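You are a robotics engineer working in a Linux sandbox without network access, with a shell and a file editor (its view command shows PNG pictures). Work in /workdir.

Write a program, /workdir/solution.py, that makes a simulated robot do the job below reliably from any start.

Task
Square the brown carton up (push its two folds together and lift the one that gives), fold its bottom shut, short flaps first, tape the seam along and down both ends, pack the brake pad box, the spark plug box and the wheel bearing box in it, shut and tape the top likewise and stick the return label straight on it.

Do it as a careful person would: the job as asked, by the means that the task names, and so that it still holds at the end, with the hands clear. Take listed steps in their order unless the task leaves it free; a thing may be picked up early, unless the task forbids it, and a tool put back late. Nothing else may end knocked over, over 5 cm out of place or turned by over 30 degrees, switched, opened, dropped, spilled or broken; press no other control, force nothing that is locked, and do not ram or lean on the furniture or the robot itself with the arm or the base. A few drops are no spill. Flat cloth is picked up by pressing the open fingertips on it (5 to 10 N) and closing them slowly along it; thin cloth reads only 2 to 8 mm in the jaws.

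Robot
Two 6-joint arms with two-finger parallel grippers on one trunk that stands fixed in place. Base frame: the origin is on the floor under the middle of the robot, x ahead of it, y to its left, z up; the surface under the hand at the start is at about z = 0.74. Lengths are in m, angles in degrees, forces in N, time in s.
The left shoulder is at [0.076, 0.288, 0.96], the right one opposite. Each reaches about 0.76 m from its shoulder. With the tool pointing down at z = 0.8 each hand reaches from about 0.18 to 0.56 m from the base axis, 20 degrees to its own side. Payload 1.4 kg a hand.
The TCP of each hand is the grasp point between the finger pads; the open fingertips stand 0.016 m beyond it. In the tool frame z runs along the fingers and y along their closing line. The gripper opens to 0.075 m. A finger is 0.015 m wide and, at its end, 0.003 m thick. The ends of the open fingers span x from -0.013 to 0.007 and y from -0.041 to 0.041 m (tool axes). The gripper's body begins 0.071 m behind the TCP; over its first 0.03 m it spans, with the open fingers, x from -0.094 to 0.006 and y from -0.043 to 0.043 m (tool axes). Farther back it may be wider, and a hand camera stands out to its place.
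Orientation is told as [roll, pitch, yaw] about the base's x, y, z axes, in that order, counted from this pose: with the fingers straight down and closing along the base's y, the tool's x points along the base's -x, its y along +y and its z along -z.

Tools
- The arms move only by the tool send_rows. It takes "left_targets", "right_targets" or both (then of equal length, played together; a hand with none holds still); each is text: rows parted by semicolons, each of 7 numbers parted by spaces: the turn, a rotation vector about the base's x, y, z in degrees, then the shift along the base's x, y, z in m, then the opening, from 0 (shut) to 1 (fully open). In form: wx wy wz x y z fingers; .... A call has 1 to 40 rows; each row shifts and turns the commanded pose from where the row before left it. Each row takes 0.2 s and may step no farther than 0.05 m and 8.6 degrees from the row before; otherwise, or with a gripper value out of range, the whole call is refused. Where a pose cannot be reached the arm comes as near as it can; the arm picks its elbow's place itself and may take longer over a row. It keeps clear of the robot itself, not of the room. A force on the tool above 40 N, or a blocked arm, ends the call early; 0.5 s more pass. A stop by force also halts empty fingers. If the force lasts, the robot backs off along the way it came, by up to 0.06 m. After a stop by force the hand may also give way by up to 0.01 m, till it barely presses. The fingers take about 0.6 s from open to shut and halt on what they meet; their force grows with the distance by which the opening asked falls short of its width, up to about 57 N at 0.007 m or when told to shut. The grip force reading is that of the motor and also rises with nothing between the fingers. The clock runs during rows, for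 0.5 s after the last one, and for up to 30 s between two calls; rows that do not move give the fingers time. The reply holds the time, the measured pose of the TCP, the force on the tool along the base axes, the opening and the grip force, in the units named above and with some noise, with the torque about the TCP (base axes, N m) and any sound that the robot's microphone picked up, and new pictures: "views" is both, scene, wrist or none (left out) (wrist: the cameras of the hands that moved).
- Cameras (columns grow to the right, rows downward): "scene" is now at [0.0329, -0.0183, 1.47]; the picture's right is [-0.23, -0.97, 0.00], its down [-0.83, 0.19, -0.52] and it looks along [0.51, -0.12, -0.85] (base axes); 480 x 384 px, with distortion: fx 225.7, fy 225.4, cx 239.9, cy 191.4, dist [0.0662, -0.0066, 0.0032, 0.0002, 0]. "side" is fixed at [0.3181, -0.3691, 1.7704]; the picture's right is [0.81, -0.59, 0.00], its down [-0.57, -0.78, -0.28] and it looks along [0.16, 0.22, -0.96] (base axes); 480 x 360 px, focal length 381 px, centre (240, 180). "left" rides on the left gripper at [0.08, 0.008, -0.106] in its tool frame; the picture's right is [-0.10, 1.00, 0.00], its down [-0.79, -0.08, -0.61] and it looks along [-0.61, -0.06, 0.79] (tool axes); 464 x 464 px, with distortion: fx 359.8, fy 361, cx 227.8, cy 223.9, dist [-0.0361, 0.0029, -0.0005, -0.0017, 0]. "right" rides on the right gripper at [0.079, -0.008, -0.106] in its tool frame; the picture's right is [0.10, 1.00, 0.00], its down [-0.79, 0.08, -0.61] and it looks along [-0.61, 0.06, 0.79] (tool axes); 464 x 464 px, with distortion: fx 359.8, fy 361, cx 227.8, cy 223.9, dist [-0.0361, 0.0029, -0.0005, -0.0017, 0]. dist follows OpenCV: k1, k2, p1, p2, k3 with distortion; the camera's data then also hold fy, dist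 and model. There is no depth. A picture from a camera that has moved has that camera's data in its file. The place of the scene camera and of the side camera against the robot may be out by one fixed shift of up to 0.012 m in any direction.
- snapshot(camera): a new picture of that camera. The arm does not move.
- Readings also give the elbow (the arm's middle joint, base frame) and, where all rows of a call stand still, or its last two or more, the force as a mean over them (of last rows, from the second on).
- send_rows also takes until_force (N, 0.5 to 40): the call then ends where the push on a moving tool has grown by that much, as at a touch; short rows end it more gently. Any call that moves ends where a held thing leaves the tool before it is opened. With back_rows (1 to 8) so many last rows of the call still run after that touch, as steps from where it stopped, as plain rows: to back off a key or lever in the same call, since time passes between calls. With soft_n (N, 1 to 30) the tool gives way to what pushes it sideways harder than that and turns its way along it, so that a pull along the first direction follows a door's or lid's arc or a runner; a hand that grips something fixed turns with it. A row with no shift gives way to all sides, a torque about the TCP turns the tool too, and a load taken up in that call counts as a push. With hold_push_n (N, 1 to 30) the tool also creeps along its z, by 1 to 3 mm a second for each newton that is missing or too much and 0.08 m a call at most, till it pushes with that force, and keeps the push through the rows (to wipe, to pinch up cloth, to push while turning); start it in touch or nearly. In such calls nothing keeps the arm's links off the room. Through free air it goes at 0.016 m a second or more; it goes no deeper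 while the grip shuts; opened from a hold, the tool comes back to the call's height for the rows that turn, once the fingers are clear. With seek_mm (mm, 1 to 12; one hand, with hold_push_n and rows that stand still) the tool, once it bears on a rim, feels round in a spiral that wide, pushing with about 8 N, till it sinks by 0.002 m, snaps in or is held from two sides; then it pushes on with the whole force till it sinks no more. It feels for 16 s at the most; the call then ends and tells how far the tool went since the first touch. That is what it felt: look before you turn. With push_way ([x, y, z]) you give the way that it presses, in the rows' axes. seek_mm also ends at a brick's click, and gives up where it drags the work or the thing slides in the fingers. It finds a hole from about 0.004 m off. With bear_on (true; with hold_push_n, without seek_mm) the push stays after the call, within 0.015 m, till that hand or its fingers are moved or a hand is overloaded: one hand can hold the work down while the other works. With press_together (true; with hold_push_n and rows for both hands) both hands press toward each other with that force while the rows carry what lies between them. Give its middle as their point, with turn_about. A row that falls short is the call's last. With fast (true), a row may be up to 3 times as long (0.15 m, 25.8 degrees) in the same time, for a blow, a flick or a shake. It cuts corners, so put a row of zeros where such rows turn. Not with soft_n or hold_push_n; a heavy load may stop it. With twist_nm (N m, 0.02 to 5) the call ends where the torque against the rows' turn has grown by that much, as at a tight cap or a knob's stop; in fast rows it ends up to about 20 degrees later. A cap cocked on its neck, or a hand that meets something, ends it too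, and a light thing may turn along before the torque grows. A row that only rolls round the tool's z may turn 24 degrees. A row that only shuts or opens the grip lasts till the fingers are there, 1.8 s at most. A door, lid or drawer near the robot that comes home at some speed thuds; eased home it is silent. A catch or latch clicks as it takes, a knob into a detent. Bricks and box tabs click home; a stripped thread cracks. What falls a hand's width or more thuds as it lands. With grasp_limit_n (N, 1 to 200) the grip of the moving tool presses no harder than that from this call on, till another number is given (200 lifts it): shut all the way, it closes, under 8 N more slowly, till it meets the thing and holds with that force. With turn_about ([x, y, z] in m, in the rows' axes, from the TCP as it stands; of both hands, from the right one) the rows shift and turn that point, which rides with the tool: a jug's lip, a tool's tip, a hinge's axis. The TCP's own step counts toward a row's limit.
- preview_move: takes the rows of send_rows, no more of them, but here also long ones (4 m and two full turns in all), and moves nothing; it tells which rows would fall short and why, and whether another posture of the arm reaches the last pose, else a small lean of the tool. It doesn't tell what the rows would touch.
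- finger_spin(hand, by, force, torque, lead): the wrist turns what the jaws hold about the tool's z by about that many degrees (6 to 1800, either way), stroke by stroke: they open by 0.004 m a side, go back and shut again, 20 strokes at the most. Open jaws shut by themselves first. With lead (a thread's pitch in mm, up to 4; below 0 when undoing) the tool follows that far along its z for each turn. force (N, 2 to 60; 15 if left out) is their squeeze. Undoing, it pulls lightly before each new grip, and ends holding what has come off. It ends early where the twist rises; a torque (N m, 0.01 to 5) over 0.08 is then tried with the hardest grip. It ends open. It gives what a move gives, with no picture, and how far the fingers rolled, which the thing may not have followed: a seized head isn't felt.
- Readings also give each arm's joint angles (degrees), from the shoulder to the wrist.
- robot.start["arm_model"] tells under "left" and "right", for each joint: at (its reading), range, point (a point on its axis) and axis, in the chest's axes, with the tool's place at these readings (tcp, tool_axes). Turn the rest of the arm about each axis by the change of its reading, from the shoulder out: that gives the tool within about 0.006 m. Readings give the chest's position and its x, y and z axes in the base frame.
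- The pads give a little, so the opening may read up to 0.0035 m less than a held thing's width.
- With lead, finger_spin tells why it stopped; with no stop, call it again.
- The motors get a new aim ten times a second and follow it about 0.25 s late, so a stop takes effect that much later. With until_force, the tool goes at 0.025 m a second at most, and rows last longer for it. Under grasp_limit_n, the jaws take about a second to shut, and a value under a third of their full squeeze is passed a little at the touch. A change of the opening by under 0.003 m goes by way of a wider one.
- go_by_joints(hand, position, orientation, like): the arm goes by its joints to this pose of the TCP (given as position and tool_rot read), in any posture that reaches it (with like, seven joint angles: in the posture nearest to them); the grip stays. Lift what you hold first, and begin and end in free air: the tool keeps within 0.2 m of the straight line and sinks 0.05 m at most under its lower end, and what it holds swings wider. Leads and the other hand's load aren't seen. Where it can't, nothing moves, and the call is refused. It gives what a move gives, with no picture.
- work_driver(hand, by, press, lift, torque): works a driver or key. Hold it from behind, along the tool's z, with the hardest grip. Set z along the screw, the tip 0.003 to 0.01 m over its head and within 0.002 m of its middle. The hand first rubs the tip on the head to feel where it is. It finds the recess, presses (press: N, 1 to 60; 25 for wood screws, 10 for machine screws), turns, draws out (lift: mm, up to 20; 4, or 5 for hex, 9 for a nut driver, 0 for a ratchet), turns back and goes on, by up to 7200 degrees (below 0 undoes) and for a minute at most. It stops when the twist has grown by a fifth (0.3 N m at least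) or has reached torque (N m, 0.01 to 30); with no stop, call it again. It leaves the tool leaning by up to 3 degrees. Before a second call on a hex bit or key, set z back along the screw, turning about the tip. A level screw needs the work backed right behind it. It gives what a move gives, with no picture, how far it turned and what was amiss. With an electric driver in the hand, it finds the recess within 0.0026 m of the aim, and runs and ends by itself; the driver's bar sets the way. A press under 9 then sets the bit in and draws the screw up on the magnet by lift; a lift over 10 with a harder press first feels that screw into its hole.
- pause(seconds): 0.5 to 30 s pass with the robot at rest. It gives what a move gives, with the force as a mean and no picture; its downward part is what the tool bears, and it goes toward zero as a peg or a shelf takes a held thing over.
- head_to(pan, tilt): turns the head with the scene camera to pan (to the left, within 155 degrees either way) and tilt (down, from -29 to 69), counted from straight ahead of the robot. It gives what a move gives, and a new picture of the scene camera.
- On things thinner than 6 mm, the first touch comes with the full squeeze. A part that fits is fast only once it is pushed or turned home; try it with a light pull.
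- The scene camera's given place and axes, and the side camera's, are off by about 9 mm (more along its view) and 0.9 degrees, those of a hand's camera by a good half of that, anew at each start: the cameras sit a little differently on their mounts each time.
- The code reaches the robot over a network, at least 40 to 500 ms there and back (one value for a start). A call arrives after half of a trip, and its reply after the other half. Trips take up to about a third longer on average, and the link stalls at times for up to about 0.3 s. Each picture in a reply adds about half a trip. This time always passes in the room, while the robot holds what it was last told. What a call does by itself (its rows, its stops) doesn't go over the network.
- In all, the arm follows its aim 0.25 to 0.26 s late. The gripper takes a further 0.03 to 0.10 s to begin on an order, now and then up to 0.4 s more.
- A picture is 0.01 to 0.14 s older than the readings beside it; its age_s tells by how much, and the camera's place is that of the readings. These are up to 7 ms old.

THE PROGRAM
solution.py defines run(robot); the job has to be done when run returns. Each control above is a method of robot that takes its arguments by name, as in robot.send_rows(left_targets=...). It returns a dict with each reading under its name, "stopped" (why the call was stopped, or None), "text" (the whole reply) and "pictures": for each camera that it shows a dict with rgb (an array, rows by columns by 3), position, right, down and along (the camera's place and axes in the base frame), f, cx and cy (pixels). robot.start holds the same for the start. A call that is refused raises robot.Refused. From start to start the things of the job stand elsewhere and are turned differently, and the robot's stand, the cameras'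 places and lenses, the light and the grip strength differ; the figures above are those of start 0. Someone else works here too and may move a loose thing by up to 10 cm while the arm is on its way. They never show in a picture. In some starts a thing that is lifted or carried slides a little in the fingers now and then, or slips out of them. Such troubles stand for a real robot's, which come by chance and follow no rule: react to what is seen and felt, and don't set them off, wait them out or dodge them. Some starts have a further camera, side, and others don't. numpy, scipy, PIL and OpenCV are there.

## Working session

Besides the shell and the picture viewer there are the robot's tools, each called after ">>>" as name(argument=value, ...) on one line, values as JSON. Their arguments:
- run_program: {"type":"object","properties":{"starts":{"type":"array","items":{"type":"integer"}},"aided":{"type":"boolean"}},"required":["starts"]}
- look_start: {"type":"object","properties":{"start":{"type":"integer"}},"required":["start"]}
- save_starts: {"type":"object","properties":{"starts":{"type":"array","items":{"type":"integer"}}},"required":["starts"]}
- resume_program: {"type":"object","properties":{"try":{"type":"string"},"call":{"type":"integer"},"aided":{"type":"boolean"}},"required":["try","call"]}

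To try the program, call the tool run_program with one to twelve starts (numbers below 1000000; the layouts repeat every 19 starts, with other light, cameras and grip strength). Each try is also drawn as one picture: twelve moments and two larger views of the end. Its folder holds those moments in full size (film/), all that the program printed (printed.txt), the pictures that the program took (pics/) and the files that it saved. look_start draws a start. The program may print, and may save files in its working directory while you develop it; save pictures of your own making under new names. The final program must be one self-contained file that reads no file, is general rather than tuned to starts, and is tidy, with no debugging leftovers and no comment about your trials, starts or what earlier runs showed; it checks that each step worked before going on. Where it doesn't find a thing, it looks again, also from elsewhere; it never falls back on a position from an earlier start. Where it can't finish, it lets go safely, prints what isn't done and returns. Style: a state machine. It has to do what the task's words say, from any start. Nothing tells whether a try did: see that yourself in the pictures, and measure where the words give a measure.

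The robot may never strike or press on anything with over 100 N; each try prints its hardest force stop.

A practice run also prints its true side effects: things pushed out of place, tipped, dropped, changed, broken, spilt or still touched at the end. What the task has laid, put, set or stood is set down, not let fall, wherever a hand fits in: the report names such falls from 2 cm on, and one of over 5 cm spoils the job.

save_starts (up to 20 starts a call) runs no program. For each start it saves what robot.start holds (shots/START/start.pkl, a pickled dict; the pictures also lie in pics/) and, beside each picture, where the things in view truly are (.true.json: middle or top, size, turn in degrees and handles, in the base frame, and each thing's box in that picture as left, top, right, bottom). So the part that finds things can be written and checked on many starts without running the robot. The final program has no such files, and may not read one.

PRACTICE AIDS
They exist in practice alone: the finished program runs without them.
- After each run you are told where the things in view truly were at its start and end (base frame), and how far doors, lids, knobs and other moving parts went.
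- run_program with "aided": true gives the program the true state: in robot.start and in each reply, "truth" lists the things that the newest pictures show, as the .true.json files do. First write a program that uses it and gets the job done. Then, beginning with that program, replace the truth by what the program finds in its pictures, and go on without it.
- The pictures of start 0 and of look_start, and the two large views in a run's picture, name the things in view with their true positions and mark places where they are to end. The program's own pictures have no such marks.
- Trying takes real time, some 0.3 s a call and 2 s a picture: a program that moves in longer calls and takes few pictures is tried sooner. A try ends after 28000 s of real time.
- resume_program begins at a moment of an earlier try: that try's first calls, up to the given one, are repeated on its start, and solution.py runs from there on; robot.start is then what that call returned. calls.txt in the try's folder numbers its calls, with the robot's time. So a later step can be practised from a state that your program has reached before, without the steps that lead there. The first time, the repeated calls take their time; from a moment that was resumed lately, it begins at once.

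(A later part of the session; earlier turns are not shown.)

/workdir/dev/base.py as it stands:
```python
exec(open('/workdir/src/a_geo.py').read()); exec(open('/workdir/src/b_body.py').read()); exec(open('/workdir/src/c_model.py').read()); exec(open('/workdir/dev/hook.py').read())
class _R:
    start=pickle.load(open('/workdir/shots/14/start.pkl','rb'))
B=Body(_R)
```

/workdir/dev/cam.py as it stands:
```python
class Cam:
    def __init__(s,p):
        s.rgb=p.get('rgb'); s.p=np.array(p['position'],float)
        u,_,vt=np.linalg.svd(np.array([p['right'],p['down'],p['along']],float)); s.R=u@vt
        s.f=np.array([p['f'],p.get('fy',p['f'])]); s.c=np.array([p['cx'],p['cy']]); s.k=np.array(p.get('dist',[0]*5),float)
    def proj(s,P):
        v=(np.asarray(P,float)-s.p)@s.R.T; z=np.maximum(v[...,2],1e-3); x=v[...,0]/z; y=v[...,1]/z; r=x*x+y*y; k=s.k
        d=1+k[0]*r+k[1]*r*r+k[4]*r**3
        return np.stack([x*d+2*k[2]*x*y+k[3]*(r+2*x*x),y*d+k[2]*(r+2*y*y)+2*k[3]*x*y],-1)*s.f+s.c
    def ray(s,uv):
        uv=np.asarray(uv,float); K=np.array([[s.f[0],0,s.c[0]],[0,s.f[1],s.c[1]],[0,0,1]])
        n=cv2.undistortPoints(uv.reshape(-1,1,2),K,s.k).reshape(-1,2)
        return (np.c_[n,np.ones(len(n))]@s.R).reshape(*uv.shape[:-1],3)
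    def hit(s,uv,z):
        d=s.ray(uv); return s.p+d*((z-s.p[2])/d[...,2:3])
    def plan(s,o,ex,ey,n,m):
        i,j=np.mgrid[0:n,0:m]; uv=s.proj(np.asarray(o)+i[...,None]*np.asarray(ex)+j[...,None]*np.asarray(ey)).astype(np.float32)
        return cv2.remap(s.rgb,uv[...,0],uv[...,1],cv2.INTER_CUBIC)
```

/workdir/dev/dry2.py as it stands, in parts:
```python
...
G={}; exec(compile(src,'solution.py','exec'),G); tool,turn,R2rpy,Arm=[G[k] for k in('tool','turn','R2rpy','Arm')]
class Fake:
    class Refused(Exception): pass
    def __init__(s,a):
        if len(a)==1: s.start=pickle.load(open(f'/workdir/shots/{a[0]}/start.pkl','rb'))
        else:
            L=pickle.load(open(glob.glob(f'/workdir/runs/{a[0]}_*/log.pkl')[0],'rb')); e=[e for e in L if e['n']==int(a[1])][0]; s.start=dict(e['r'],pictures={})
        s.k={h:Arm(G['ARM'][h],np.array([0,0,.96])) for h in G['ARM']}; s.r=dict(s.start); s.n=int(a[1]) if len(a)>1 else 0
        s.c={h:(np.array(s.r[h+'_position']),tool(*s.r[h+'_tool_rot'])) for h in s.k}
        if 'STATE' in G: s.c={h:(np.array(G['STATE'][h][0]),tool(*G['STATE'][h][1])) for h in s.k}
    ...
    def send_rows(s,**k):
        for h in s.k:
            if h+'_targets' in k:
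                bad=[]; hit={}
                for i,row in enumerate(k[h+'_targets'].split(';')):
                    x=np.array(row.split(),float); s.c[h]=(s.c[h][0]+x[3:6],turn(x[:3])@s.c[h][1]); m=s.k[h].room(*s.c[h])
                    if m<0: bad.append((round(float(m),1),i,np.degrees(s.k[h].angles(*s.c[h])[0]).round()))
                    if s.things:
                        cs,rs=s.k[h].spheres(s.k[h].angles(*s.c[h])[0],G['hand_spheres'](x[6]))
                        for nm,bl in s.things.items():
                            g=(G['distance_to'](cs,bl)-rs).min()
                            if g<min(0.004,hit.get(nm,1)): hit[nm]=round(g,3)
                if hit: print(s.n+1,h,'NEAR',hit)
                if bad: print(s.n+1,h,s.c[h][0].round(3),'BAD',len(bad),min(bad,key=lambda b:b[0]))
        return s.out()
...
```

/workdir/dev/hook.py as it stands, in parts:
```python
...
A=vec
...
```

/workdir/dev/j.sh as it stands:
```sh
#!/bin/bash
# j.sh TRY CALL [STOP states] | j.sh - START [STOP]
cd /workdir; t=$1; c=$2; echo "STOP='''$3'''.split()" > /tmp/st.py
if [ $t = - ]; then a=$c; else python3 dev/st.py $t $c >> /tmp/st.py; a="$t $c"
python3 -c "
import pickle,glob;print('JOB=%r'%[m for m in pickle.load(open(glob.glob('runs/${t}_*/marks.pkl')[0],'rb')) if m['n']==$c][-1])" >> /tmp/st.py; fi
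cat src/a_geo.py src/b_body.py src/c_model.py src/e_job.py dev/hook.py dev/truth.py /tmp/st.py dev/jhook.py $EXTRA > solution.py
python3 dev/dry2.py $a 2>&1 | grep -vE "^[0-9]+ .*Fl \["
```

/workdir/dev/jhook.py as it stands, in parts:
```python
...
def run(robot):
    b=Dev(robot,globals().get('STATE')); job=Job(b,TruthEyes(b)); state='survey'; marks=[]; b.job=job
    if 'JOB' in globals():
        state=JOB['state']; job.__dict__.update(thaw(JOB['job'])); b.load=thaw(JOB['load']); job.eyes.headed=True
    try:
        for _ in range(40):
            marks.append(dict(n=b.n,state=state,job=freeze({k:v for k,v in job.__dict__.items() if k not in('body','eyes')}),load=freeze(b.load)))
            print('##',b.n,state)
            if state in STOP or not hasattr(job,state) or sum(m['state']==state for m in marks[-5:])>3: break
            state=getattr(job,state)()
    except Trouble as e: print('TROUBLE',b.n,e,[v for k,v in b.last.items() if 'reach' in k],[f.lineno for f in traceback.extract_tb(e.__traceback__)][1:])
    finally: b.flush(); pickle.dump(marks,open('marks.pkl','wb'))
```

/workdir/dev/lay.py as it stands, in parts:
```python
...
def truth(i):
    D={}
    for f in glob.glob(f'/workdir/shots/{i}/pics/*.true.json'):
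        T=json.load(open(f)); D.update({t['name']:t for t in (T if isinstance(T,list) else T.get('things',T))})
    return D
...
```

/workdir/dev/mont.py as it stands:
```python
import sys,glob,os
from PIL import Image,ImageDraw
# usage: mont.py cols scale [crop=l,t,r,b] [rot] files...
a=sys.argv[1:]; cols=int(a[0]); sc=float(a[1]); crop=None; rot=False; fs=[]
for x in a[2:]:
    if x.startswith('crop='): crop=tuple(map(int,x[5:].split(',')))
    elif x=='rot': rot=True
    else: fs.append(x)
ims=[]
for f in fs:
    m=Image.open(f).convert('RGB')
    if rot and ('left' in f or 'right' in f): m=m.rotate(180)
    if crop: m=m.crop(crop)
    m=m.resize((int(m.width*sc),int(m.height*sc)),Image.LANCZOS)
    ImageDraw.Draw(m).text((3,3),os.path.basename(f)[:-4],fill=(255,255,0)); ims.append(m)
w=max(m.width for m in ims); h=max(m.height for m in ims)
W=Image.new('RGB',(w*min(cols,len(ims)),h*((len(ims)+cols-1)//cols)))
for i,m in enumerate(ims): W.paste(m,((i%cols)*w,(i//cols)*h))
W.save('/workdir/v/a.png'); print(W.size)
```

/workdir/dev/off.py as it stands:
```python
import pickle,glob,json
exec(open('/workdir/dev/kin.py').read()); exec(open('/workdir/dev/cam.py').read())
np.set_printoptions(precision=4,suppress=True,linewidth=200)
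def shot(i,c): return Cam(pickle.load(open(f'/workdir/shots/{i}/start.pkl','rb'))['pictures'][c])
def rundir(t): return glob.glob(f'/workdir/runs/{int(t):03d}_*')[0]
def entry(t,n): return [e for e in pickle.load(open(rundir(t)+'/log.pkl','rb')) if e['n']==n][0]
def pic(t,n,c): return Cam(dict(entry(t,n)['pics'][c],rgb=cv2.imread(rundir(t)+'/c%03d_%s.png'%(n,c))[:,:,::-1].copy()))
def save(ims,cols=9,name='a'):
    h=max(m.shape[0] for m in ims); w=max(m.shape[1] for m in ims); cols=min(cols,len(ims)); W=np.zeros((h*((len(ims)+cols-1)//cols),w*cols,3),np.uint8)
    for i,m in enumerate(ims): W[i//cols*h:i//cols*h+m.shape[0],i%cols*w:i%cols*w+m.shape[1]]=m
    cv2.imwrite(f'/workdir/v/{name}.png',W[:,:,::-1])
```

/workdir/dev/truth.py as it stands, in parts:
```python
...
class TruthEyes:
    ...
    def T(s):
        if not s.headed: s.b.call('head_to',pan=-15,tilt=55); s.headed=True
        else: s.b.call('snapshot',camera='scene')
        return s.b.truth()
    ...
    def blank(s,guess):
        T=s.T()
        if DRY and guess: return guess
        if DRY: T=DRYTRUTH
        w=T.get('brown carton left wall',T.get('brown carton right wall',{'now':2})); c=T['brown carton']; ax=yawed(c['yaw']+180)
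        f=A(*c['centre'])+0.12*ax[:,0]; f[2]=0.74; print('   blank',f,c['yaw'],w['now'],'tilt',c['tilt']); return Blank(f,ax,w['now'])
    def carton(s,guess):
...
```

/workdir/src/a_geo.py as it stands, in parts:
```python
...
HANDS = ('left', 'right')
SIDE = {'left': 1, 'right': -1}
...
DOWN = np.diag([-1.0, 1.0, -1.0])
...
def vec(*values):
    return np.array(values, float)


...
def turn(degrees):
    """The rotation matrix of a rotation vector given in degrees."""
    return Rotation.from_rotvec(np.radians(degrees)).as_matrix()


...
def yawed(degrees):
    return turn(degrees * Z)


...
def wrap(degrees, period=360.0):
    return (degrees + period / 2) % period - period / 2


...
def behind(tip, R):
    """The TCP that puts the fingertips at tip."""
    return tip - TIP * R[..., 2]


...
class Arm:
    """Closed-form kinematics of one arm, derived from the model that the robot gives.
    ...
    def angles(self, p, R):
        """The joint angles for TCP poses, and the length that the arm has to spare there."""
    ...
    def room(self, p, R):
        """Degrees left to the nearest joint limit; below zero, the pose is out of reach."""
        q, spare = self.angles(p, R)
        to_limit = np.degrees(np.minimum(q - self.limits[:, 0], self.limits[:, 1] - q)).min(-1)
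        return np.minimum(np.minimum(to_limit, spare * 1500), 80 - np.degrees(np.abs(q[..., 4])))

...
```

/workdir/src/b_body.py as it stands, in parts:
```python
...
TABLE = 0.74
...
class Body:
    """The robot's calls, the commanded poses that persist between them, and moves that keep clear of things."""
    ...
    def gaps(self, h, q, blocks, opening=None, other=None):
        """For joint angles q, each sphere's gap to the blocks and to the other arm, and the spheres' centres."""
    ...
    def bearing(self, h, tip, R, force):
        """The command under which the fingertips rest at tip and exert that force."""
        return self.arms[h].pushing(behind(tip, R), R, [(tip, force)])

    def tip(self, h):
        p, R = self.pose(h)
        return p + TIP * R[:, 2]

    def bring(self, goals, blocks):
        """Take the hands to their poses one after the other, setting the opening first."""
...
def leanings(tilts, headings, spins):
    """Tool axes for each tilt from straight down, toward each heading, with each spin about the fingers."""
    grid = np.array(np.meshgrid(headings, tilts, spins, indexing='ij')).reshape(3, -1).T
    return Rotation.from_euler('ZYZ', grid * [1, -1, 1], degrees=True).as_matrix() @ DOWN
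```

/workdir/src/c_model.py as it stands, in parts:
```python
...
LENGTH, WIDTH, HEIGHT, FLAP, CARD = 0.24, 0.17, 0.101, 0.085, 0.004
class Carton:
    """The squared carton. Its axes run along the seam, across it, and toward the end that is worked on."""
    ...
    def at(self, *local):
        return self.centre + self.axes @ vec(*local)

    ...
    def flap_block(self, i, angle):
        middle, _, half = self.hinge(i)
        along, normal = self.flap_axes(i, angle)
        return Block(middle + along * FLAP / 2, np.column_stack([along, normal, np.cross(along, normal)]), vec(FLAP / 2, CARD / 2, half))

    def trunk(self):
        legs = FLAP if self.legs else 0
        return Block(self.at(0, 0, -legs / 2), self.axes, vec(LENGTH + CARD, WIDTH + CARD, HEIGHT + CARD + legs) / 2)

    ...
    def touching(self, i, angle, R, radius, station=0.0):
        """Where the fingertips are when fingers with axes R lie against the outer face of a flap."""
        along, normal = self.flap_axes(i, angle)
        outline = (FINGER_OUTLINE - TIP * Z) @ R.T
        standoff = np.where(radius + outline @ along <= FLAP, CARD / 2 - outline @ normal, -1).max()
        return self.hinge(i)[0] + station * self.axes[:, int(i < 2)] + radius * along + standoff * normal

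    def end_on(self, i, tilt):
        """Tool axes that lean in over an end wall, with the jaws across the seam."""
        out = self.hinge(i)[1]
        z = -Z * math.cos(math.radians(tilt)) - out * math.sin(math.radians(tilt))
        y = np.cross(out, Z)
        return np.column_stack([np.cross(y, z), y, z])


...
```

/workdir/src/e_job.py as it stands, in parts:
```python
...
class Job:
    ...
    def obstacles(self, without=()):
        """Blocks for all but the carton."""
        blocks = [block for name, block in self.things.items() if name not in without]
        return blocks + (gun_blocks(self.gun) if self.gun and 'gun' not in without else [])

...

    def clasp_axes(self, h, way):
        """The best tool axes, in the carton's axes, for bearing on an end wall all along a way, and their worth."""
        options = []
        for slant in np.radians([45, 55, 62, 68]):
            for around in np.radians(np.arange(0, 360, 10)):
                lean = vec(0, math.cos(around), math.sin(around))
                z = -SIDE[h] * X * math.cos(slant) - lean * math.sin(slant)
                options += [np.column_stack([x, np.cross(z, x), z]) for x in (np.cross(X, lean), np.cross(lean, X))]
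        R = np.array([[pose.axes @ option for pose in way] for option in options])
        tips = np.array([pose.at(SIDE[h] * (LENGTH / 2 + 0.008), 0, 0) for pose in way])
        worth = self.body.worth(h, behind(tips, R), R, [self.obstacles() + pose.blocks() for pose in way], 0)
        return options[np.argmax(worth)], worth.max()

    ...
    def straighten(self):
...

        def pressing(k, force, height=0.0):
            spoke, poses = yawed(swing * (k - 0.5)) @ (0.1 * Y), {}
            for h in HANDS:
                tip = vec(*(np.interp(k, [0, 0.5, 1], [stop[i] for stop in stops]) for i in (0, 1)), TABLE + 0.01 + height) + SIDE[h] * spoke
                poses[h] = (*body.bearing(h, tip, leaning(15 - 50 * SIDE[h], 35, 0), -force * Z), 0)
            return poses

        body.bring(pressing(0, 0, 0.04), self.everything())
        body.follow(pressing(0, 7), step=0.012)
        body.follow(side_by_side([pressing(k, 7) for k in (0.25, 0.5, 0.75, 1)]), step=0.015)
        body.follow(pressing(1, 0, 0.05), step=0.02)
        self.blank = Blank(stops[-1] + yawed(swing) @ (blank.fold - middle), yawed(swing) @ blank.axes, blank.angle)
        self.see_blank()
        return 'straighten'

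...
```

```bash
cd /workdir && python - <<'E'
s=open('src/e_job.py').read()
old=s[s.index("        def pressing(k, force, height=0.0):"):s.index("        body.bring(pressing(0, 0, 0.04)")]
new='''        def tip(h, k):
            centre = vec(*(np.interp(k, [0, 0.5, 1], [stop[i] for stop in stops]) for i in (0, 1)), TABLE + 0.01)
            return centre + yawed(swing * (k - 0.5)) @ (0.1 * SIDE[h] * Y)

        axes = {h: self.best_axes(h, leanings((25, 35, 48), 10 - SIDE[h] * vec(50, 25, 75), (0, 45, -45, 90, -90)),
                                  [tip(h, k) for k in (0, 0.5, 1)], self.obstacles()) for h in HANDS}

        def pressing(k, force, height=0.0):
            return {h: (*body.bearing(h, tip(h, k) + height * Z, axes[h], -force * Z), 0) for h in HANDS}

'''
s=s.replace(old,new)
s=s.replace('''    def clasp_axes(''','''    def best_axes(self, h, options, tips, blocks, opening=0):
        """The first of these tool axes that leaves about the most room with the fingertips at each of the tips."""
        R = np.repeat(options[:, None], len(tips), 1)
        worth = self.body.worth(h, behind(np.array(tips), R), R, [blocks] * len(tips), opening)
        return options[np.argmax(worth > worth.max() - 0.1)]

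    def clasp_axes(''')
open('src/e_job.py','w').write(s)
s=open('dev/dry2.py').read()
s=s.replace("if s.things:","if s.things and os.environ.get('STIFF'):").replace("class Fake:","if os.environ.get('STIFF'): Arm.STIFFNESS=Arm.STIFFNESS*1e6\nclass Fake:").replace("hit[nm]=round(g,3)","hit[nm]=round(float(g),3)")
open('dev/dry2.py','w').write(s)
E
for i in 0 5 7 10 11 13 14; do echo == $i; STIFF=1 dev/j.sh - $i "fold_long" | tr '\n' ';' | cut -c1-900; echo; done; dev/j.sh - 14 "fold_long"| grep -v '##'
```

```text
== 0
## 0 survey;   blank [ 0.5321 -0.1629  0.74  ] -108.0 2.0 tilt 0;## 17 straighten;21 left NEAR {'brake pad box': -0.018};22 left NEAR {'brake pad box': -0.01};## 25 straighten;## 25 square;28 left NEAR {'wheel bearing box': -0.003};29 left NEAR {'wheel bearing box': -0.002};30 left NEAR {'wheel bearing box': -0.0};31 left NEAR {'wheel bearing box': -0.003};32 left NEAR {'wheel bearing box': 0.002, 'brake pad box': -0.02};33 left NEAR {'brake pad box': -0.014};## 38 stand_up;## 49 fold_short;54 left NEAR {'brake pad box': -0.003};55 left NEAR {'brake pad box': -0.003};## 58 fold_long;

== 5
## 0 survey;   blank [ 0.4792 -0.0111  0.74  ] -92.0 2.0 tilt 0;## 17 straighten;## 25 straighten;## 25 square;28 left NEAR {'brake pad box': -0.002, 'label feeder': -0.009};29 left NEAR {'brake pad box': -0.0, 'label feeder': -0.005};31 left NEAR {'label feeder': -0.007, 'brake pad box': 0.002};32 left NEAR {'label feeder': -0.0};33 left NEAR {'label feeder': -0.003};## 38 stand_up;## 49 fold_short;## 58 fold_long;

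== 7
## 0 survey;   blank [ 0.302  -0.2349  0.74  ] -1.0 2.0 tilt 0;## 17 straighten;18 left NEAR {'spark plug box': -0.018};20 left NEAR {'spark plug box': -0.02};21 right NEAR {'red tape gun': -0.013};## 25 straighten;29 left NEAR {'spark plug box': 0.004};## 33 straighten;36 left NEAR {'spark plug box': 0.0};37 left NEAR {'spark plug box': -0.001};## 41 straighten;

== 10
## 0 survey;   blank [ 0.562 -0.108  0.74 ] -111.0 2.0 tilt 0;## 17 straighten;21 left NEAR {'brake pad box': -0.004};## 25 straighten;## 25 square;28 left NEAR {'spark plug box': 0.001};29 left NEAR {'spark plug box': 0.002};## 38 stand_up;## 49 fold_short;54 left NEAR {'brake pad box': -0.003};55 left NEAR {'brake pad box': -0.003};## 58 fold_long;

== 11
## 0 survey;   blank [0.3699 0.003  0.74  ] -89.0 2.0 tilt 0;## 17 straighten;## 17 square;20 left NEAR {'spark plug box': 0.0};## 30 stand_up;## 41 fold_short;## 50 fold_long;

== 13
## 0 survey;   blank [ 0.4928 -0.0545  0.74  ] -99.0 2.0 tilt 0;## 17 straighten;## 25 straighten;## 25 square;## 38 stand_up;## 49 fold_short;## 58 fold_long;

== 14
## 0 survey;   blank [0.46 0.06 0.74] -90.0 2.0 tilt 0;## 17 straighten;## 25 straighten;## 25 square;## 38 stand_up;## 49 fold_short;## 58 fold_long;

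   blank [0.46 0.06 0.74] -90.0 2.0 tilt 0
```

>>> run_program(starts=[14], aided=true)

```text
start 14: the program ran to its end; ended at 131 s after 49 calls; force stops 0; side effects: none; picture: runs/042_start14/film.png
truly, at the start (base frame, m): brown carton middle [0.46, -0.06, 0.742], turned -90.0 degrees; brake pad box middle [0.321, 0.267, 0.757], turned -93.0 degrees; brown carton inside top [0.415, -0.06, 0.828], turned -90.0 degrees; spark plug box middle [0.365, 0.119, 0.753], turned -65.0 degrees; wheel bearing box middle [0.545, 0.323, 0.752], turned 61.0 degrees; return label middle [0.585, 0.19, 0.815], turned -90.0 degrees; brown carton front bottom flap middle [0.366, -0.06, 0.742], turned to 0.0 degrees (shut 90.0, open 0.0); brown carton left bottom flap middle [0.37, -0.025, 0.749], turned to 0.0 degrees (shut 90.0, open 0.0); brown carton back bottom flap middle [0.366, -0.23, 0.752], turned to 0.0 degrees (shut 90.0, open 0.0); brown carton left wall middle [0.46, -0.025, 0.749], turned to 2.0 degrees (shut 90.0, open 0.0); brown carton back wall middle [0.46, -0.23, 0.752], turned to 178.0 degrees (shut 90.0, open 0.0); brown carton left top flap middle [0.55, -0.025, 0.749], turned to 0.0 degrees (shut 90.0, open 0.0); brown carton front top flap middle [0.554, -0.06, 0.742], turned to 0.0 degrees (shut 90.0, open 0.0); label feeder middle [0.611, 0.19, 0.777], turned -90.0 degrees; brown carton back top flap middle [0.554, -0.23, 0.752], turned to 0.0 degrees (shut 90.0, open 0.0)
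truly, at the end (base frame, m): brown carton middle [0.453, -0.049, 0.742], turned -86.0 degrees; brake pad box middle [0.321, 0.267, 0.757], turned -93.0 degrees; brown carton inside top [0.408, -0.052, 0.828], turned -86.0 degrees; spark plug box middle [0.363, 0.129, 0.753], turned -71.0 degrees; wheel bearing box middle [0.545, 0.323, 0.752], turned 61.0 degrees; return label middle [0.585, 0.19, 0.815], turned -90.0 degrees; red tape gun middle [0.484, -0.481, 0.769], turned 10.0 degrees; brown carton back bottom flap middle [0.371, -0.224, 0.764], turned to 0.1 degrees (shut 90.0, open 0.0)
truly, parts that move: brown carton front bottom flap turns from 90 (shut) to 0 (open) degrees: 0 at the start, 0 to 1.2 on the way, 0.3 at the end; brown carton left bottom flap turns from 90 (shut) to 0 (open) degrees: 0 at the start, 0 to 0 on the way, -0 at the end; brown carton back bottom flap turns from 90 (shut) to 0 (open) degrees: 0 at the start, 0 to 0.1 on the way, 0.1 at the end; brown carton left wall turns from 90 (shut) to 0 (open) degrees: 2 at the start, 2 to 135 on the way, 6.2 at the end; brown carton back wall turns from 90 (shut) to 0 (open) degrees: 178 at the start, 45 to 178 on the way, 173.8 at the end; brown carton left top flap turns from 90 (shut) to 0 (open) degrees: 0 at the start, 0 to 0.3 on the way, 0 at the end; brown carton front top flap turns from 90 (shut) to 0 (open) degrees: 0 at the start, 0 to 0.3 on the way, 0.2 at the end; brown carton back top flap turns from 90 (shut) to 0 (open) degrees: 0 at the start, 0 to 0.1 on the way, 0.1 at the end
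## 0 survey
   blank [0.46 0.06 0.74] -90.0 2 tilt 0
   blank [0.46 0.06 0.74] -90.0 2 tilt 0
## 19 straighten
## 19 square
   blank [ 0.46  -0.024  0.74 ] -90.0 2 tilt 0
## 33 straighten
   blank [0.3829 0.0881 0.74  ] -72.0 2 tilt 0
## 41 straighten
   blank [0.4446 0.0707 0.74  ] -86.0 2 tilt 0
## 49 straighten
```

```bash
cd /workdir && ls runs/042_start14/c0*; python dev/mont.py 3 1.3 runs/042_start14/c003_scene.png runs/042_start14/c006_scene.png runs/042_start14/c011_scene.png runs/042_start14/c014_scene.png runs/042_start14/c033_scene.png runs/042_start14/c041_scene.png; python - <<'E'
exec(open('/workdir/dev/off.py').read())
print([(t['name'],t.get('now')) for t in entry(42,33)['r']['truth']])
E
```

```text
runs/042_start14/c003_scene.png
runs/042_start14/c004_scene.png
runs/042_start14/c007_scene.png
runs/042_start14/c008_left.png
runs/042_start14/c009_right.png
runs/042_start14/c012_scene.png
runs/042_start14/c015_scene.png
runs/042_start14/c018_scene.png
runs/042_start14/c019_scene.png
runs/042_start14/c033_scene.png
runs/042_start14/c041_scene.png
runs/042_start14/c049_scene.png
[('brown carton', None), ('brake pad box', None), ('brown carton inside', None), ('spark plug box', None), ('wheel bearing box', None), ('return label', None), ('brown carton right bottom flap', -0.1), ('red tape gun', None), ('brown carton back bottom flap', 0.1)]Traceback (most recent call last):
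  File "/workdir/dev/mont.py", line 11, in <module>
    m=Image.open(f).convert('RGB')
      ~~~~~~~~~~^^^
    fp = builtins.open(filename, "rb")
FileNotFoundError: [Errno 2] No such file or directory: 'runs/042_start14/c006_scene.png'
```

View /workdir/v/a.png

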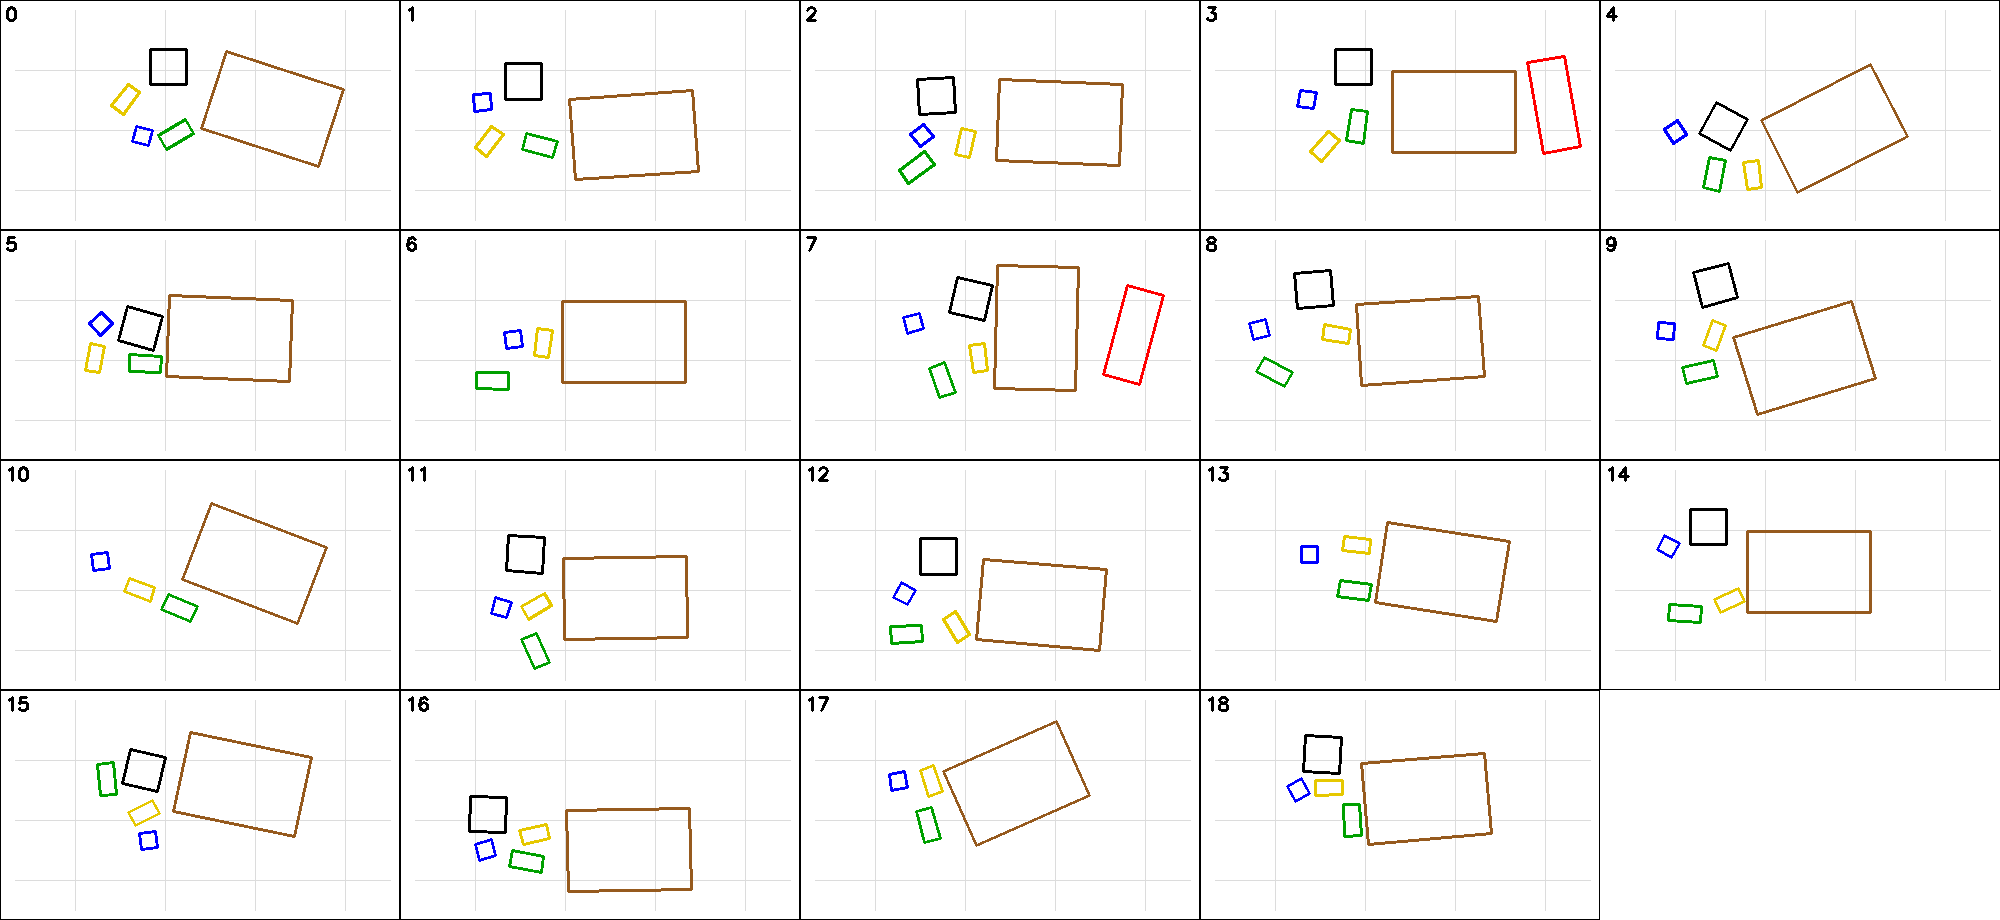

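```bash
cd /workdir && R=runs/042_start14; python dev/mont.py 3 1.2 $R/c003_scene.png $R/c007_scene.png $R/c012_scene.png $R/c015_scene.png $R/c033_scene.png $R/c041_scene.png && echo ok
```

```text
(1728, 920)
ok
```

View /workdir/v/a.png

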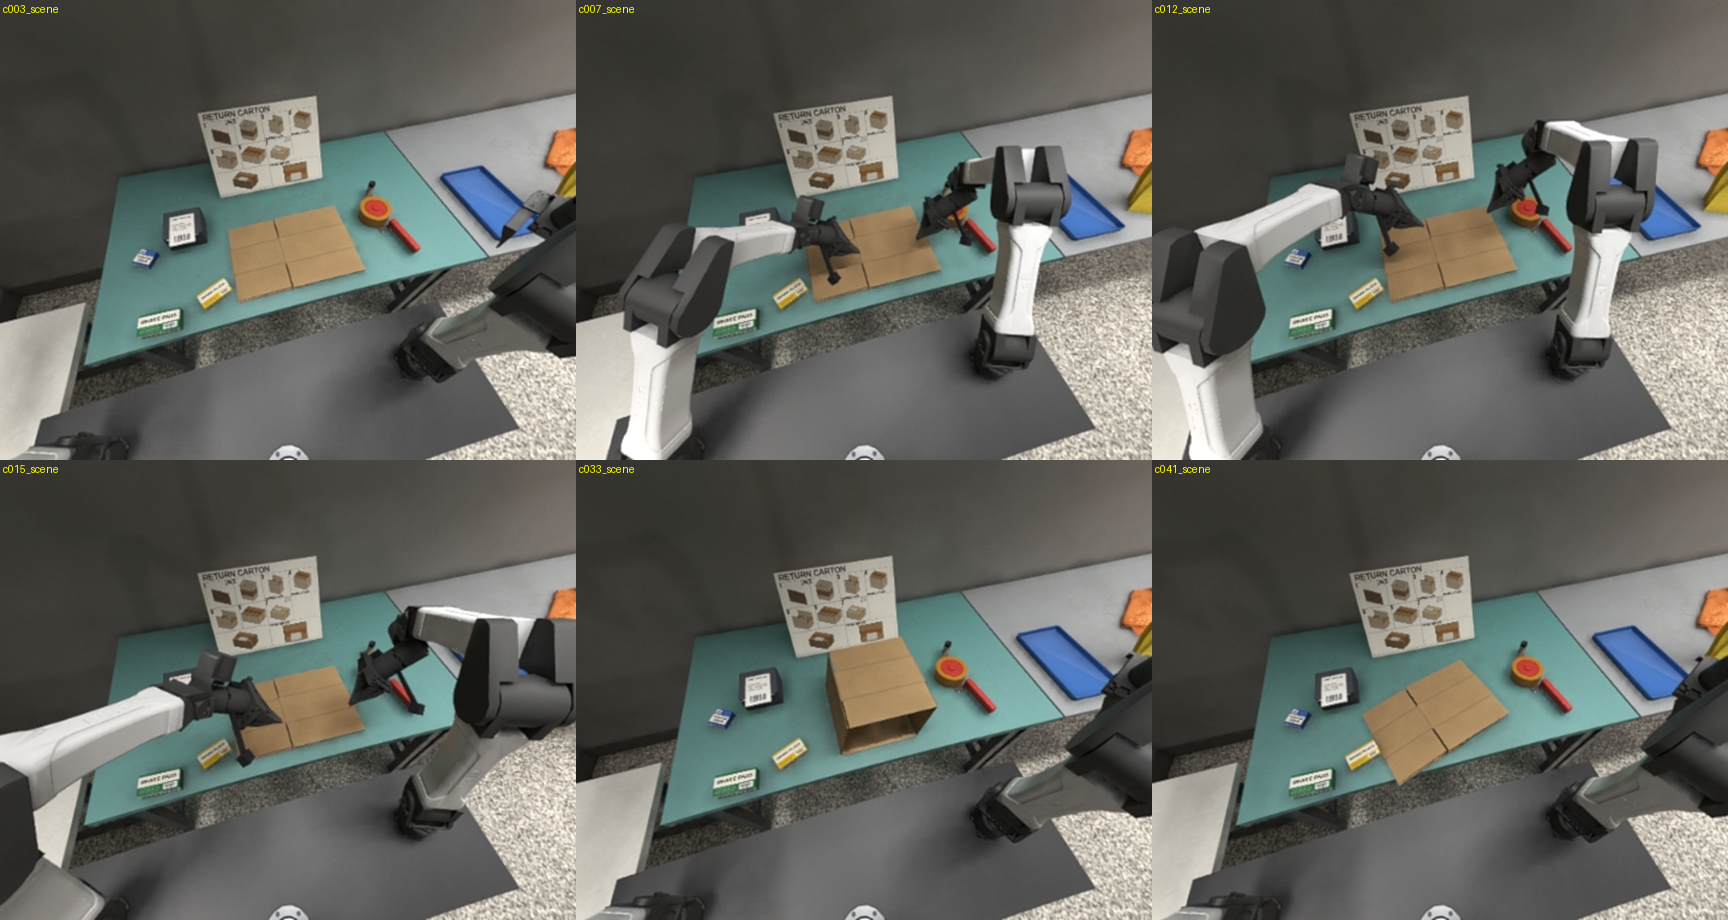

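```bash
cd /workdir && python - <<'E'
s=open('dev/truth.py').read()
s=s.replace("""        f=A(*c['centre'])+0.12*ax[:,0];""","""        for n in('back wall','back bottom flap','back top flap'):
            if 'brown carton '+n in T:
                d=A(*T['brown carton '+n]['centre'])-A(*c['centre']); w={'now':round(math.degrees(math.atan2(d[2]-0.004,-d@ax[:,0])),1)}; break
        f=A(*c['centre'])+0.12*ax[:,0];""")
open('dev/truth.py','w').write(s)
E
dev/j.sh 042 19 "swing"| tr '\n' ';'
```

```text
(no output)
```

```bash
cd /workdir && sed -i "s/b.load=thaw(JOB\['load'\]);/b.load={h:v.reshape(-1,4) for h,v in thaw(JOB['load']).items()};/" dev/jhook.py && dev/j.sh 042 19 "swing"| tail -8 | cut -c1-300
```

```text
## 19 square
## 33 stand_up
## 44 fold_short
## 53 fold_long
TROUBLE 67 no free way for the left hand [] [819, 575, 567, 381, 377, 332, 327]
```

```bash
cd /workdir && cat > /tmp/ex.py <<'E'
_route=Body.route
def route(s,h,start,goal,blocks,margin=0.025):
    try: return _route(s,h,start,goal,blocks,margin)
    except NoWay:
        for p in(start,goal):
            q=s.arms[h].angles(*p)[0]; g=s.gaps(h,q,blocks)[0]; print(h,p[0],np.degrees(q).round(),'room',s.arms[h].room(*p).round(),'gap',g.min().round(3),g.argmin(),'own',s.gaps(h,q,blocks,None,False)[0].min().round(3))
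        raise
Body.route=route
E
cp /tmp/ex.py dev/xroute.py; EXTRA=dev/xroute.py dev/j.sh 042 19 "swing"| tail -8 | cut -c1-300
```

```text
## 33 stand_up
## 44 fold_short
## 53 fold_long
left [ 0.3827 -0.0712  0.8846] [-36.  69.  14.  99. -53. -50.] room 2.0 gap -0.025 36 own -0.025
left [0.17 0.55 1.02] [66. -3. 84. 84. -2. -6.] room 18.0 gap 0.147 54 own 0.147
left [ 0.3827 -0.0712  0.8846] [-36.  69.  14.  99. -53. -50.] room 2.0 gap -0.025 36 own -0.025
left [0.17 0.55 1.02] [66. -3. 84. 84. -2. -6.] room 18.0 gap 0.147 54 own 0.147
TROUBLE 67 no free way for the left hand [] [819, 575, 567, 381, 377, 332, 942, 327]
```

```bash
cd /workdir && sed -n '/def fold5/,$p' dev/ops2.py | cut -c1-260; cat > /tmp/t.py <<'E'
exec(open('/workdir/dev/base.py').read())
def zyz(R): e=Rotation.from_matrix(R@DOWN).as_euler('ZYZ',degrees=True); return (round(wrap(e[0]+180)),round(e[1]),round(wrap(e[2]+180)))
for legs in(True,False):
 for x,y in((0.40,-0.13),(0.44,-0.13),(0.41,-0.2),(0.43,-0.25)):
  for hd in(87,100,110):
    K=Carton(A(x,y,0.876 if legs else 0.7925),yawed(hd),(95,92,0,0),legs)
    R=turn(-12*K.axes[:,0])@K.end_on(1,52); st=(behind(K.at(-0.08,WIDTH/2-0.022,HEIGHT/2-0.004),R),R); st2=(behind(K.at(-0.155,WIDTH/2-0.01,HEIGHT/2+0.04),R),R)
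    out=[]
    for station in(-0.03,0.02,0.06):
        O=leanings((40,50,60,70),hd-180+A(0,-10,-20,-35),(0,30,-30)); angs=(-5,30,60,92)
        tips=np.array([[K.touching(3,a,R,0.066,station) for a in angs] for R in O]); RR=np.repeat(O[:,None],4,1)
        room=B.arms['left'].room(behind(tips,RR),RR).min(1)
        w=B.worth('left',behind(tips,RR),RR,[[K.trunk(),K.flap_block(3,a),K.flap_block(2,0)] for a in angs],0,margin=0.008)
        j=np.argmax(np.minimum(w,1)+0.001*room); out.append('%.1f %2.0f %s'%(w[j],room[j],zyz(O[j])))
    print(legs,x,y,hd,'straddle %.0f %.0f'%(B.arms['right'].room(*st),B.arms['right'].room(*st2)),out)
E
python /tmp/t.py
```

```text
def fold5(b,K,Rs,blocks,r=0.066):
    flap=dict(right=2,left=3)
    def pose(h,a,gap=0,r=r): return on_flap(K,flap[h],a,Rs[h],r)[0]+gap*K.flap_axes(flap[h],a)[1],Rs[h]
    def exert(h,pose,F): return b.arms[h].pushing(*pose,[(pose[0],F)])
    def one(h,brace,down):
        grid=np.arange(-20,111,2.); arc=np.array([pose(h,a)[0] for a in grid]); now=lambda:grid[np.argmin(np.linalg.norm(arc-b.pose(h)[0],axis=1))]
        F=7; goal=0
        for n in range(14):
            goal=min(92,max(goal,now()+18)); al,nm=K.flap_axes(flap[h],goal-8); f=-F*nm-2*al
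            b.follow({h:exert(h,pose(h,goal),f),OTHER[h]:exert(OTHER[h],brace,-f*[1,1,0]*(0.7 if down>5 else 1)-down*Z)},step=0.015)
            F=np.clip(F+0.12*(goal-now()),2,14); b.rep('%.0f: %d %.1f'%(goal,now(),F))
            if now()>84: break
    start=dict(right=pose('right',0,0.02),left=pose('left',0,0.02,0.025))
    for h in HANDS[::-1]: b.grip(h,0); b.travel(h,start[h],blocks+K.blocks(hollow=True))
    b.follow(dict(right=pose('right',0),left=pose('left',0,0,0.025)),step=0.012); b.rep('ready')
    one('right',pose('left',0,0,0.025),0)
    b.follow(dict(right=exert('right',pose('right',90),-18*Z),left=[pose('left',0,0.015,0.025),pose('left',0,0.015),pose('left',0)]),step=0.015); b.rep('held')
    one('left',pose('right',90),18)
    b.follow({h:[pose(h,a) for a in (90,70,46)]+[pose(h,46,0.025)] for h in HANDS},step=0.015); b.rep('free')
    K.flaps[2]=K.flaps[3]=46
True 0.4 -0.13 87 straddle 24 -5 ['-2.6  3 (-103, 70, -30)', '0.2 20 (-93, 70, 0)', '0.2  8 (-93, 60, 0)']
True 0.4 -0.13 100 straddle -2 -22 ['-0.3 19 (-100, 70, -30)', '0.5 16 (-90, 60, 30)', '0.5 28 (-90, 60, 30)']
True 0.4 -0.13 110 straddle -17 -32 ['0.4  5 (-70, 50, 30)', '0.9 13 (-105, 70, 0)', '1.0 11 (-105, 70, 30)']
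True 0.44 -0.13 87 straddle 26 -0 ['-6.2 -12 (-93, 70, -30)', '-1.4 13 (-93, 70, -30)', '-0.6 19 (-93, 70, -30)']
True 0.44 -0.13 100 straddle 0 -19 ['-2.6 26 (-90, 70, -30)', '0.4  5 (-80, 60, 30)', '0.4 33 (-80, 60, 30)']
True 0.44 -0.13 110 straddle -16 -29 ['-0.3 25 (-90, 70, -30)', '0.5 30 (-80, 60, 30)', '0.5 34 (-80, 60, 30)']
True 0.41 -0.2 87 straddle -0 -23 ['-7.8 -28 (-93, 70, -30)', '-1.4  8 (-93, 70, -30)', '-0.6 25 (-93, 70, -30)']
True 0.41 -0.2 100 straddle -20 -34 ['-2.6 14 (-90, 70, -30)', '0.2 21 (-90, 70, 0)', '0.4 33 (-80, 60, 30)']
True 0.41 -0.2 110 straddle -31 -41 ['-0.3 31 (-90, 70, -30)', '0.5 25 (-80, 60, 30)', '0.9 13 (-105, 70, 0)']
True 0.43 -0.25 87 straddle -12 -29 ['-14.5 -95 (-93, 70, -30)', '-10.4 -54 (-93, 70, -30)', '-7.6 -26 (-93, 70, -30)']
True 0.43 -0.25 100 straddle -28 -39 ['-8.5 -35 (-80, 70, -30)', '-1.4 19 (-80, 70, -30)', '0.2 23 (-80, 70, 0)']
True 0.43 -0.25 110 straddle -38 -45 ['-3.3  6 (-70, 70, -30)', '0.2 22 (-80, 70, 0)', '0.5  8 (-80, 60, 30)']
False 0.4 -0.13 87 straddle 24 -5 ['-2.2  4 (-93, 60, 0)', '0.4 16 (-93, 60, 30)', '0.4 27 (-93, 60, 30)']
False 0.4 -0.13 100 straddle -2 -22 ['0.4  7 (-80, 50, 30)', '0.5 31 (-90, 60, 30)', '0.7 11 (-90, 40, 30)']
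False 0.4 -0.13 110 straddle -17 -32 ['0.4 53 (-70, 50, 30)', '1.0 12 (-105, 70, 30)', '1.0 21 (-105, 60, 30)']
False 0.44 -0.13 87 straddle 26 -0 ['-3.3 20 (-93, 70, -30)', '-0.3  5 (-93, 60, -30)', '0.2 15 (-93, 70, 0)']
False 0.44 -0.13 100 straddle 0 -19 ['-0.3 11 (-100, 70, -30)', '0.5  5 (-90, 60, 30)', '0.5 27 (-90, 60, 30)']
False 0.44 -0.13 110 straddle -16 -29 ['0.4  4 (-70, 50, 30)', '0.5 36 (-80, 60, 30)', '0.9 11 (-105, 70, 0)']
False 0.41 -0.2 87 straddle -0 -23 ['-4.8  2 (-93, 70, -30)', '-1.4 28 (-93, 70, -30)', '0.2 21 (-93, 70, 0)']
False 0.41 -0.2 100 straddle -20 -34 ['-0.3  5 (-100, 70, -30)', '0.4 37 (-80, 60, 30)', '0.5 32 (-90, 60, 30)']
False 0.41 -0.2 110 straddle -31 -41 ['-0.3 32 (-90, 70, -30)', '0.9 15 (-105, 70, 0)', '1.0 14 (-105, 70, 30)']
False 0.43 -0.25 87 straddle -12 -29 ['-11.8 -68 (-93, 70, -30)', '-7.6 -26 (-93, 70, -30)', '-0.6  4 (-93, 70, -30)']
False 0.43 -0.25 100 straddle -28 -39 ['-5.8 -8 (-80, 70, -30)', '0.2 14 (-80, 70, 0)', '0.4 13 (-80, 60, 30)']
False 0.43 -0.25 110 straddle -38 -45 ['-2.6 24 (-80, 70, -30)', '0.4 29 (-70, 60, 30)', '0.5 43 (-80, 60, 30)']
```

```bash
cd /workdir && cat > /tmp/t.py <<'E'
exec(open('/workdir/dev/base.py').read())
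def zyz(R): e=Rotation.from_matrix(R@DOWN).as_euler('ZYZ',degrees=True); return (round(wrap(e[0]+180)),round(e[1]),round(wrap(e[2]+180)))
def best(h,K,i,O,station,others=None,angs=(-5,30,60,92),other_flap=0):
    tips=np.array([[K.touching(i,a,R,0.066,station) for a in angs] for R in O]); RR=np.repeat(O[:,None],len(angs),1)
    room=B.arms[h].room(behind(tips,RR),RR).min(1)
    w=B.worth(h,behind(tips,RR),RR,[[K.trunk(),K.flap_block(i,a),K.flap_block(5-i,other_flap)] for a in angs],0,margin=0.008,others=others and [others]*len(angs))
    j=np.argmax(np.minimum(w,1)+0.001*room); return '%.1f %2.0f %s'%(w[j],room[j],zyz(O[j])),(behind(tips[j,-1],O[j]),O[j])
for legs in(True,False):
 for x,y in((0.39,-0.13),(0.44,-0.13),(0.41,-0.2),(0.43,-0.25)):
  for hd in(60,72,84):
    K=Carton(A(x,y,0.876 if legs else 0.7925),yawed(hd),(95,92,0,0),legs)
    o=[]
    for lean in(0,12):
        R=turn(-lean*K.axes[:,0])@K.end_on(1,52); st=(behind(K.at(-0.08,-WIDTH/2+0.022,HEIGHT/2-0.004),R),R); st2=(behind(K.at(-0.155,-WIDTH/2+0.01,HEIGHT/2+0.04),R),R)
        o.append('%.0f/%.0f'%(B.arms['right'].room(*st),B.arms['right'].room(*st2)))
    B.opening=dict(left=0,right=0)
    l,lp=best('left',K,2,leanings((40,50,60,70),hd-180+A(0,10,20,35,50,70),(0,30,-30)),0.03,st)
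    r,_=best('right',K,3,leanings((40,50,60,70),hd+A(0,10,20,35),(0,30,-30)),-0.03,lp,other_flap=90)
    sh=[]
    for i,h in enumerate(HANDS):
        m=99
        for a in range(0,176,25):
            R=turn(-K.axes[:,0]*np.interp(a,[20,70,120,170],[10,3,3,10]))@K.end_on(i,np.interp(a,[60,110,160,175],[45,35,14,4]))
            m=min(m,B.arms[h].room(behind(K.touching(i,a,R,np.interp(a,[60,140],[0.058,0.05]),-0.008),R),R))
        sh.append(round(m))
    print(int(legs),x,y,hd,'straddle',*o,'L',l,'R',r,'short',sh)
E
python /tmp/t.py
```

```text
1 0.39 -0.13 60 straddle 34/29 40/31 L 1.0 64 (-50, 50, 0) R 0.7 23 (70, 40, -30) short [-10, 42]
1 0.39 -0.13 72 straddle 29/16 32/26 L 1.0 64 (-58, 50, -30) R 0.7  9 (82, 40, -30) short [25, 32]
1 0.39 -0.13 84 straddle 26/-1 28/10 L 1.0 65 (-46, 50, -30) R 0.5  5 (84, 40, -30) short [26, 20]
1 0.44 -0.13 60 straddle 34/29 40/32 L 1.0 69 (-50, 50, -30) R 0.7 15 (70, 40, -30) short [-69, 41]
1 0.44 -0.13 72 straddle 30/16 33/28 L 1.0 69 (-58, 50, -30) R 0.6 10 (72, 40, -30) short [-4, 35]
1 0.44 -0.13 84 straddle 21/-7 28/13 L 1.0 69 (-46, 50, -30) R 0.2  6 (84, 60, 0) short [16, 20]
1 0.41 -0.2 60 straddle 29/16 32/25 L 1.0 67 (-50, 60, 0) R 0.7 10 (70, 40, -30) short [-81, 32]
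1 0.41 -0.2 72 straddle 27/0 28/10 L 1.0 68 (-58, 60, 0) R 0.6  8 (72, 40, -30) short [-36, 20]
1 0.41 -0.2 84 straddle 9/-20 13/-4 L 1.0 70 (-61, 60, -30) R -4.9  1 (84, 40, 30) short [-24, 5]
1 0.43 -0.25 60 straddle 28/6 29/16 L 1.0 74 (-50, 60, 30) R 0.6 11 (60, 40, -30) short [-144, 25]
1 0.43 -0.25 72 straddle 15/-13 19/2 L 1.0 77 (-58, 60, 0) R -0.8  5 (72, 40, 30) short [-110, 11]
1 0.43 -0.25 84 straddle -5/-39 3/-19 L 1.0 76 (-61, 60, -30) R -6.4 -14 (84, 40, 30) short [-99, -3]
0 0.39 -0.13 60 straddle 34/29 30/31 L 1.0 61 (-50, 40, -30) R 0.8 11 (95, 50, -30) short [21, 30]
0 0.39 -0.13 72 straddle 29/26 32/26 L 1.0 64 (-38, 40, -30) R 0.7 28 (82, 40, -30) short [38, 37]
0 0.39 -0.13 84 straddle 28/12 28/10 L 1.0 68 (-46, 40, -30) R 0.7 13 (94, 40, -30) short [42, 22]
0 0.44 -0.13 60 straddle 34/29 40/32 L 1.0 69 (-50, 40, -30) R 0.7 35 (70, 40, -30) short [-28, 39]
0 0.44 -0.13 72 straddle 30/28 33/28 L 1.0 67 (-38, 40, -30) R 0.7 19 (82, 40, -30) short [30, 38]
0 0.44 -0.13 84 straddle 28/12 28/14 L 1.0 61 (-46, 50, -30) R 0.6 13 (84, 40, -30) short [34, 24]
0 0.41 -0.2 60 straddle 29/25 32/25 L 1.0 67 (-50, 50, -30) R 0.7 30 (70, 40, -30) short [-41, 37]
0 0.41 -0.2 72 straddle 28/12 28/10 L 1.0 68 (-58, 50, -30) R 0.7 15 (82, 40, -30) short [-6, 21]
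0 0.41 -0.2 84 straddle 14/-1 13/-4 L 1.0 64 (-46, 50, -30) R 0.6 13 (84, 40, -30) short [6, 5]
0 0.43 -0.25 60 straddle 28/17 29/16 L 1.0 70 (-50, 60, 0) R 0.7 19 (70, 40, -30) short [-111, 28]
0 0.43 -0.25 72 straddle 20/5 19/2 L 1.0 71 (-58, 60, -30) R 0.6 16 (72, 40, -30) short [-83, 11]
0 0.43 -0.25 84 straddle 6/-18 3/-11 L 1.0 72 (-61, 60, -30) R 0.3  5 (84, 40, 0) short [-71, -3]
```

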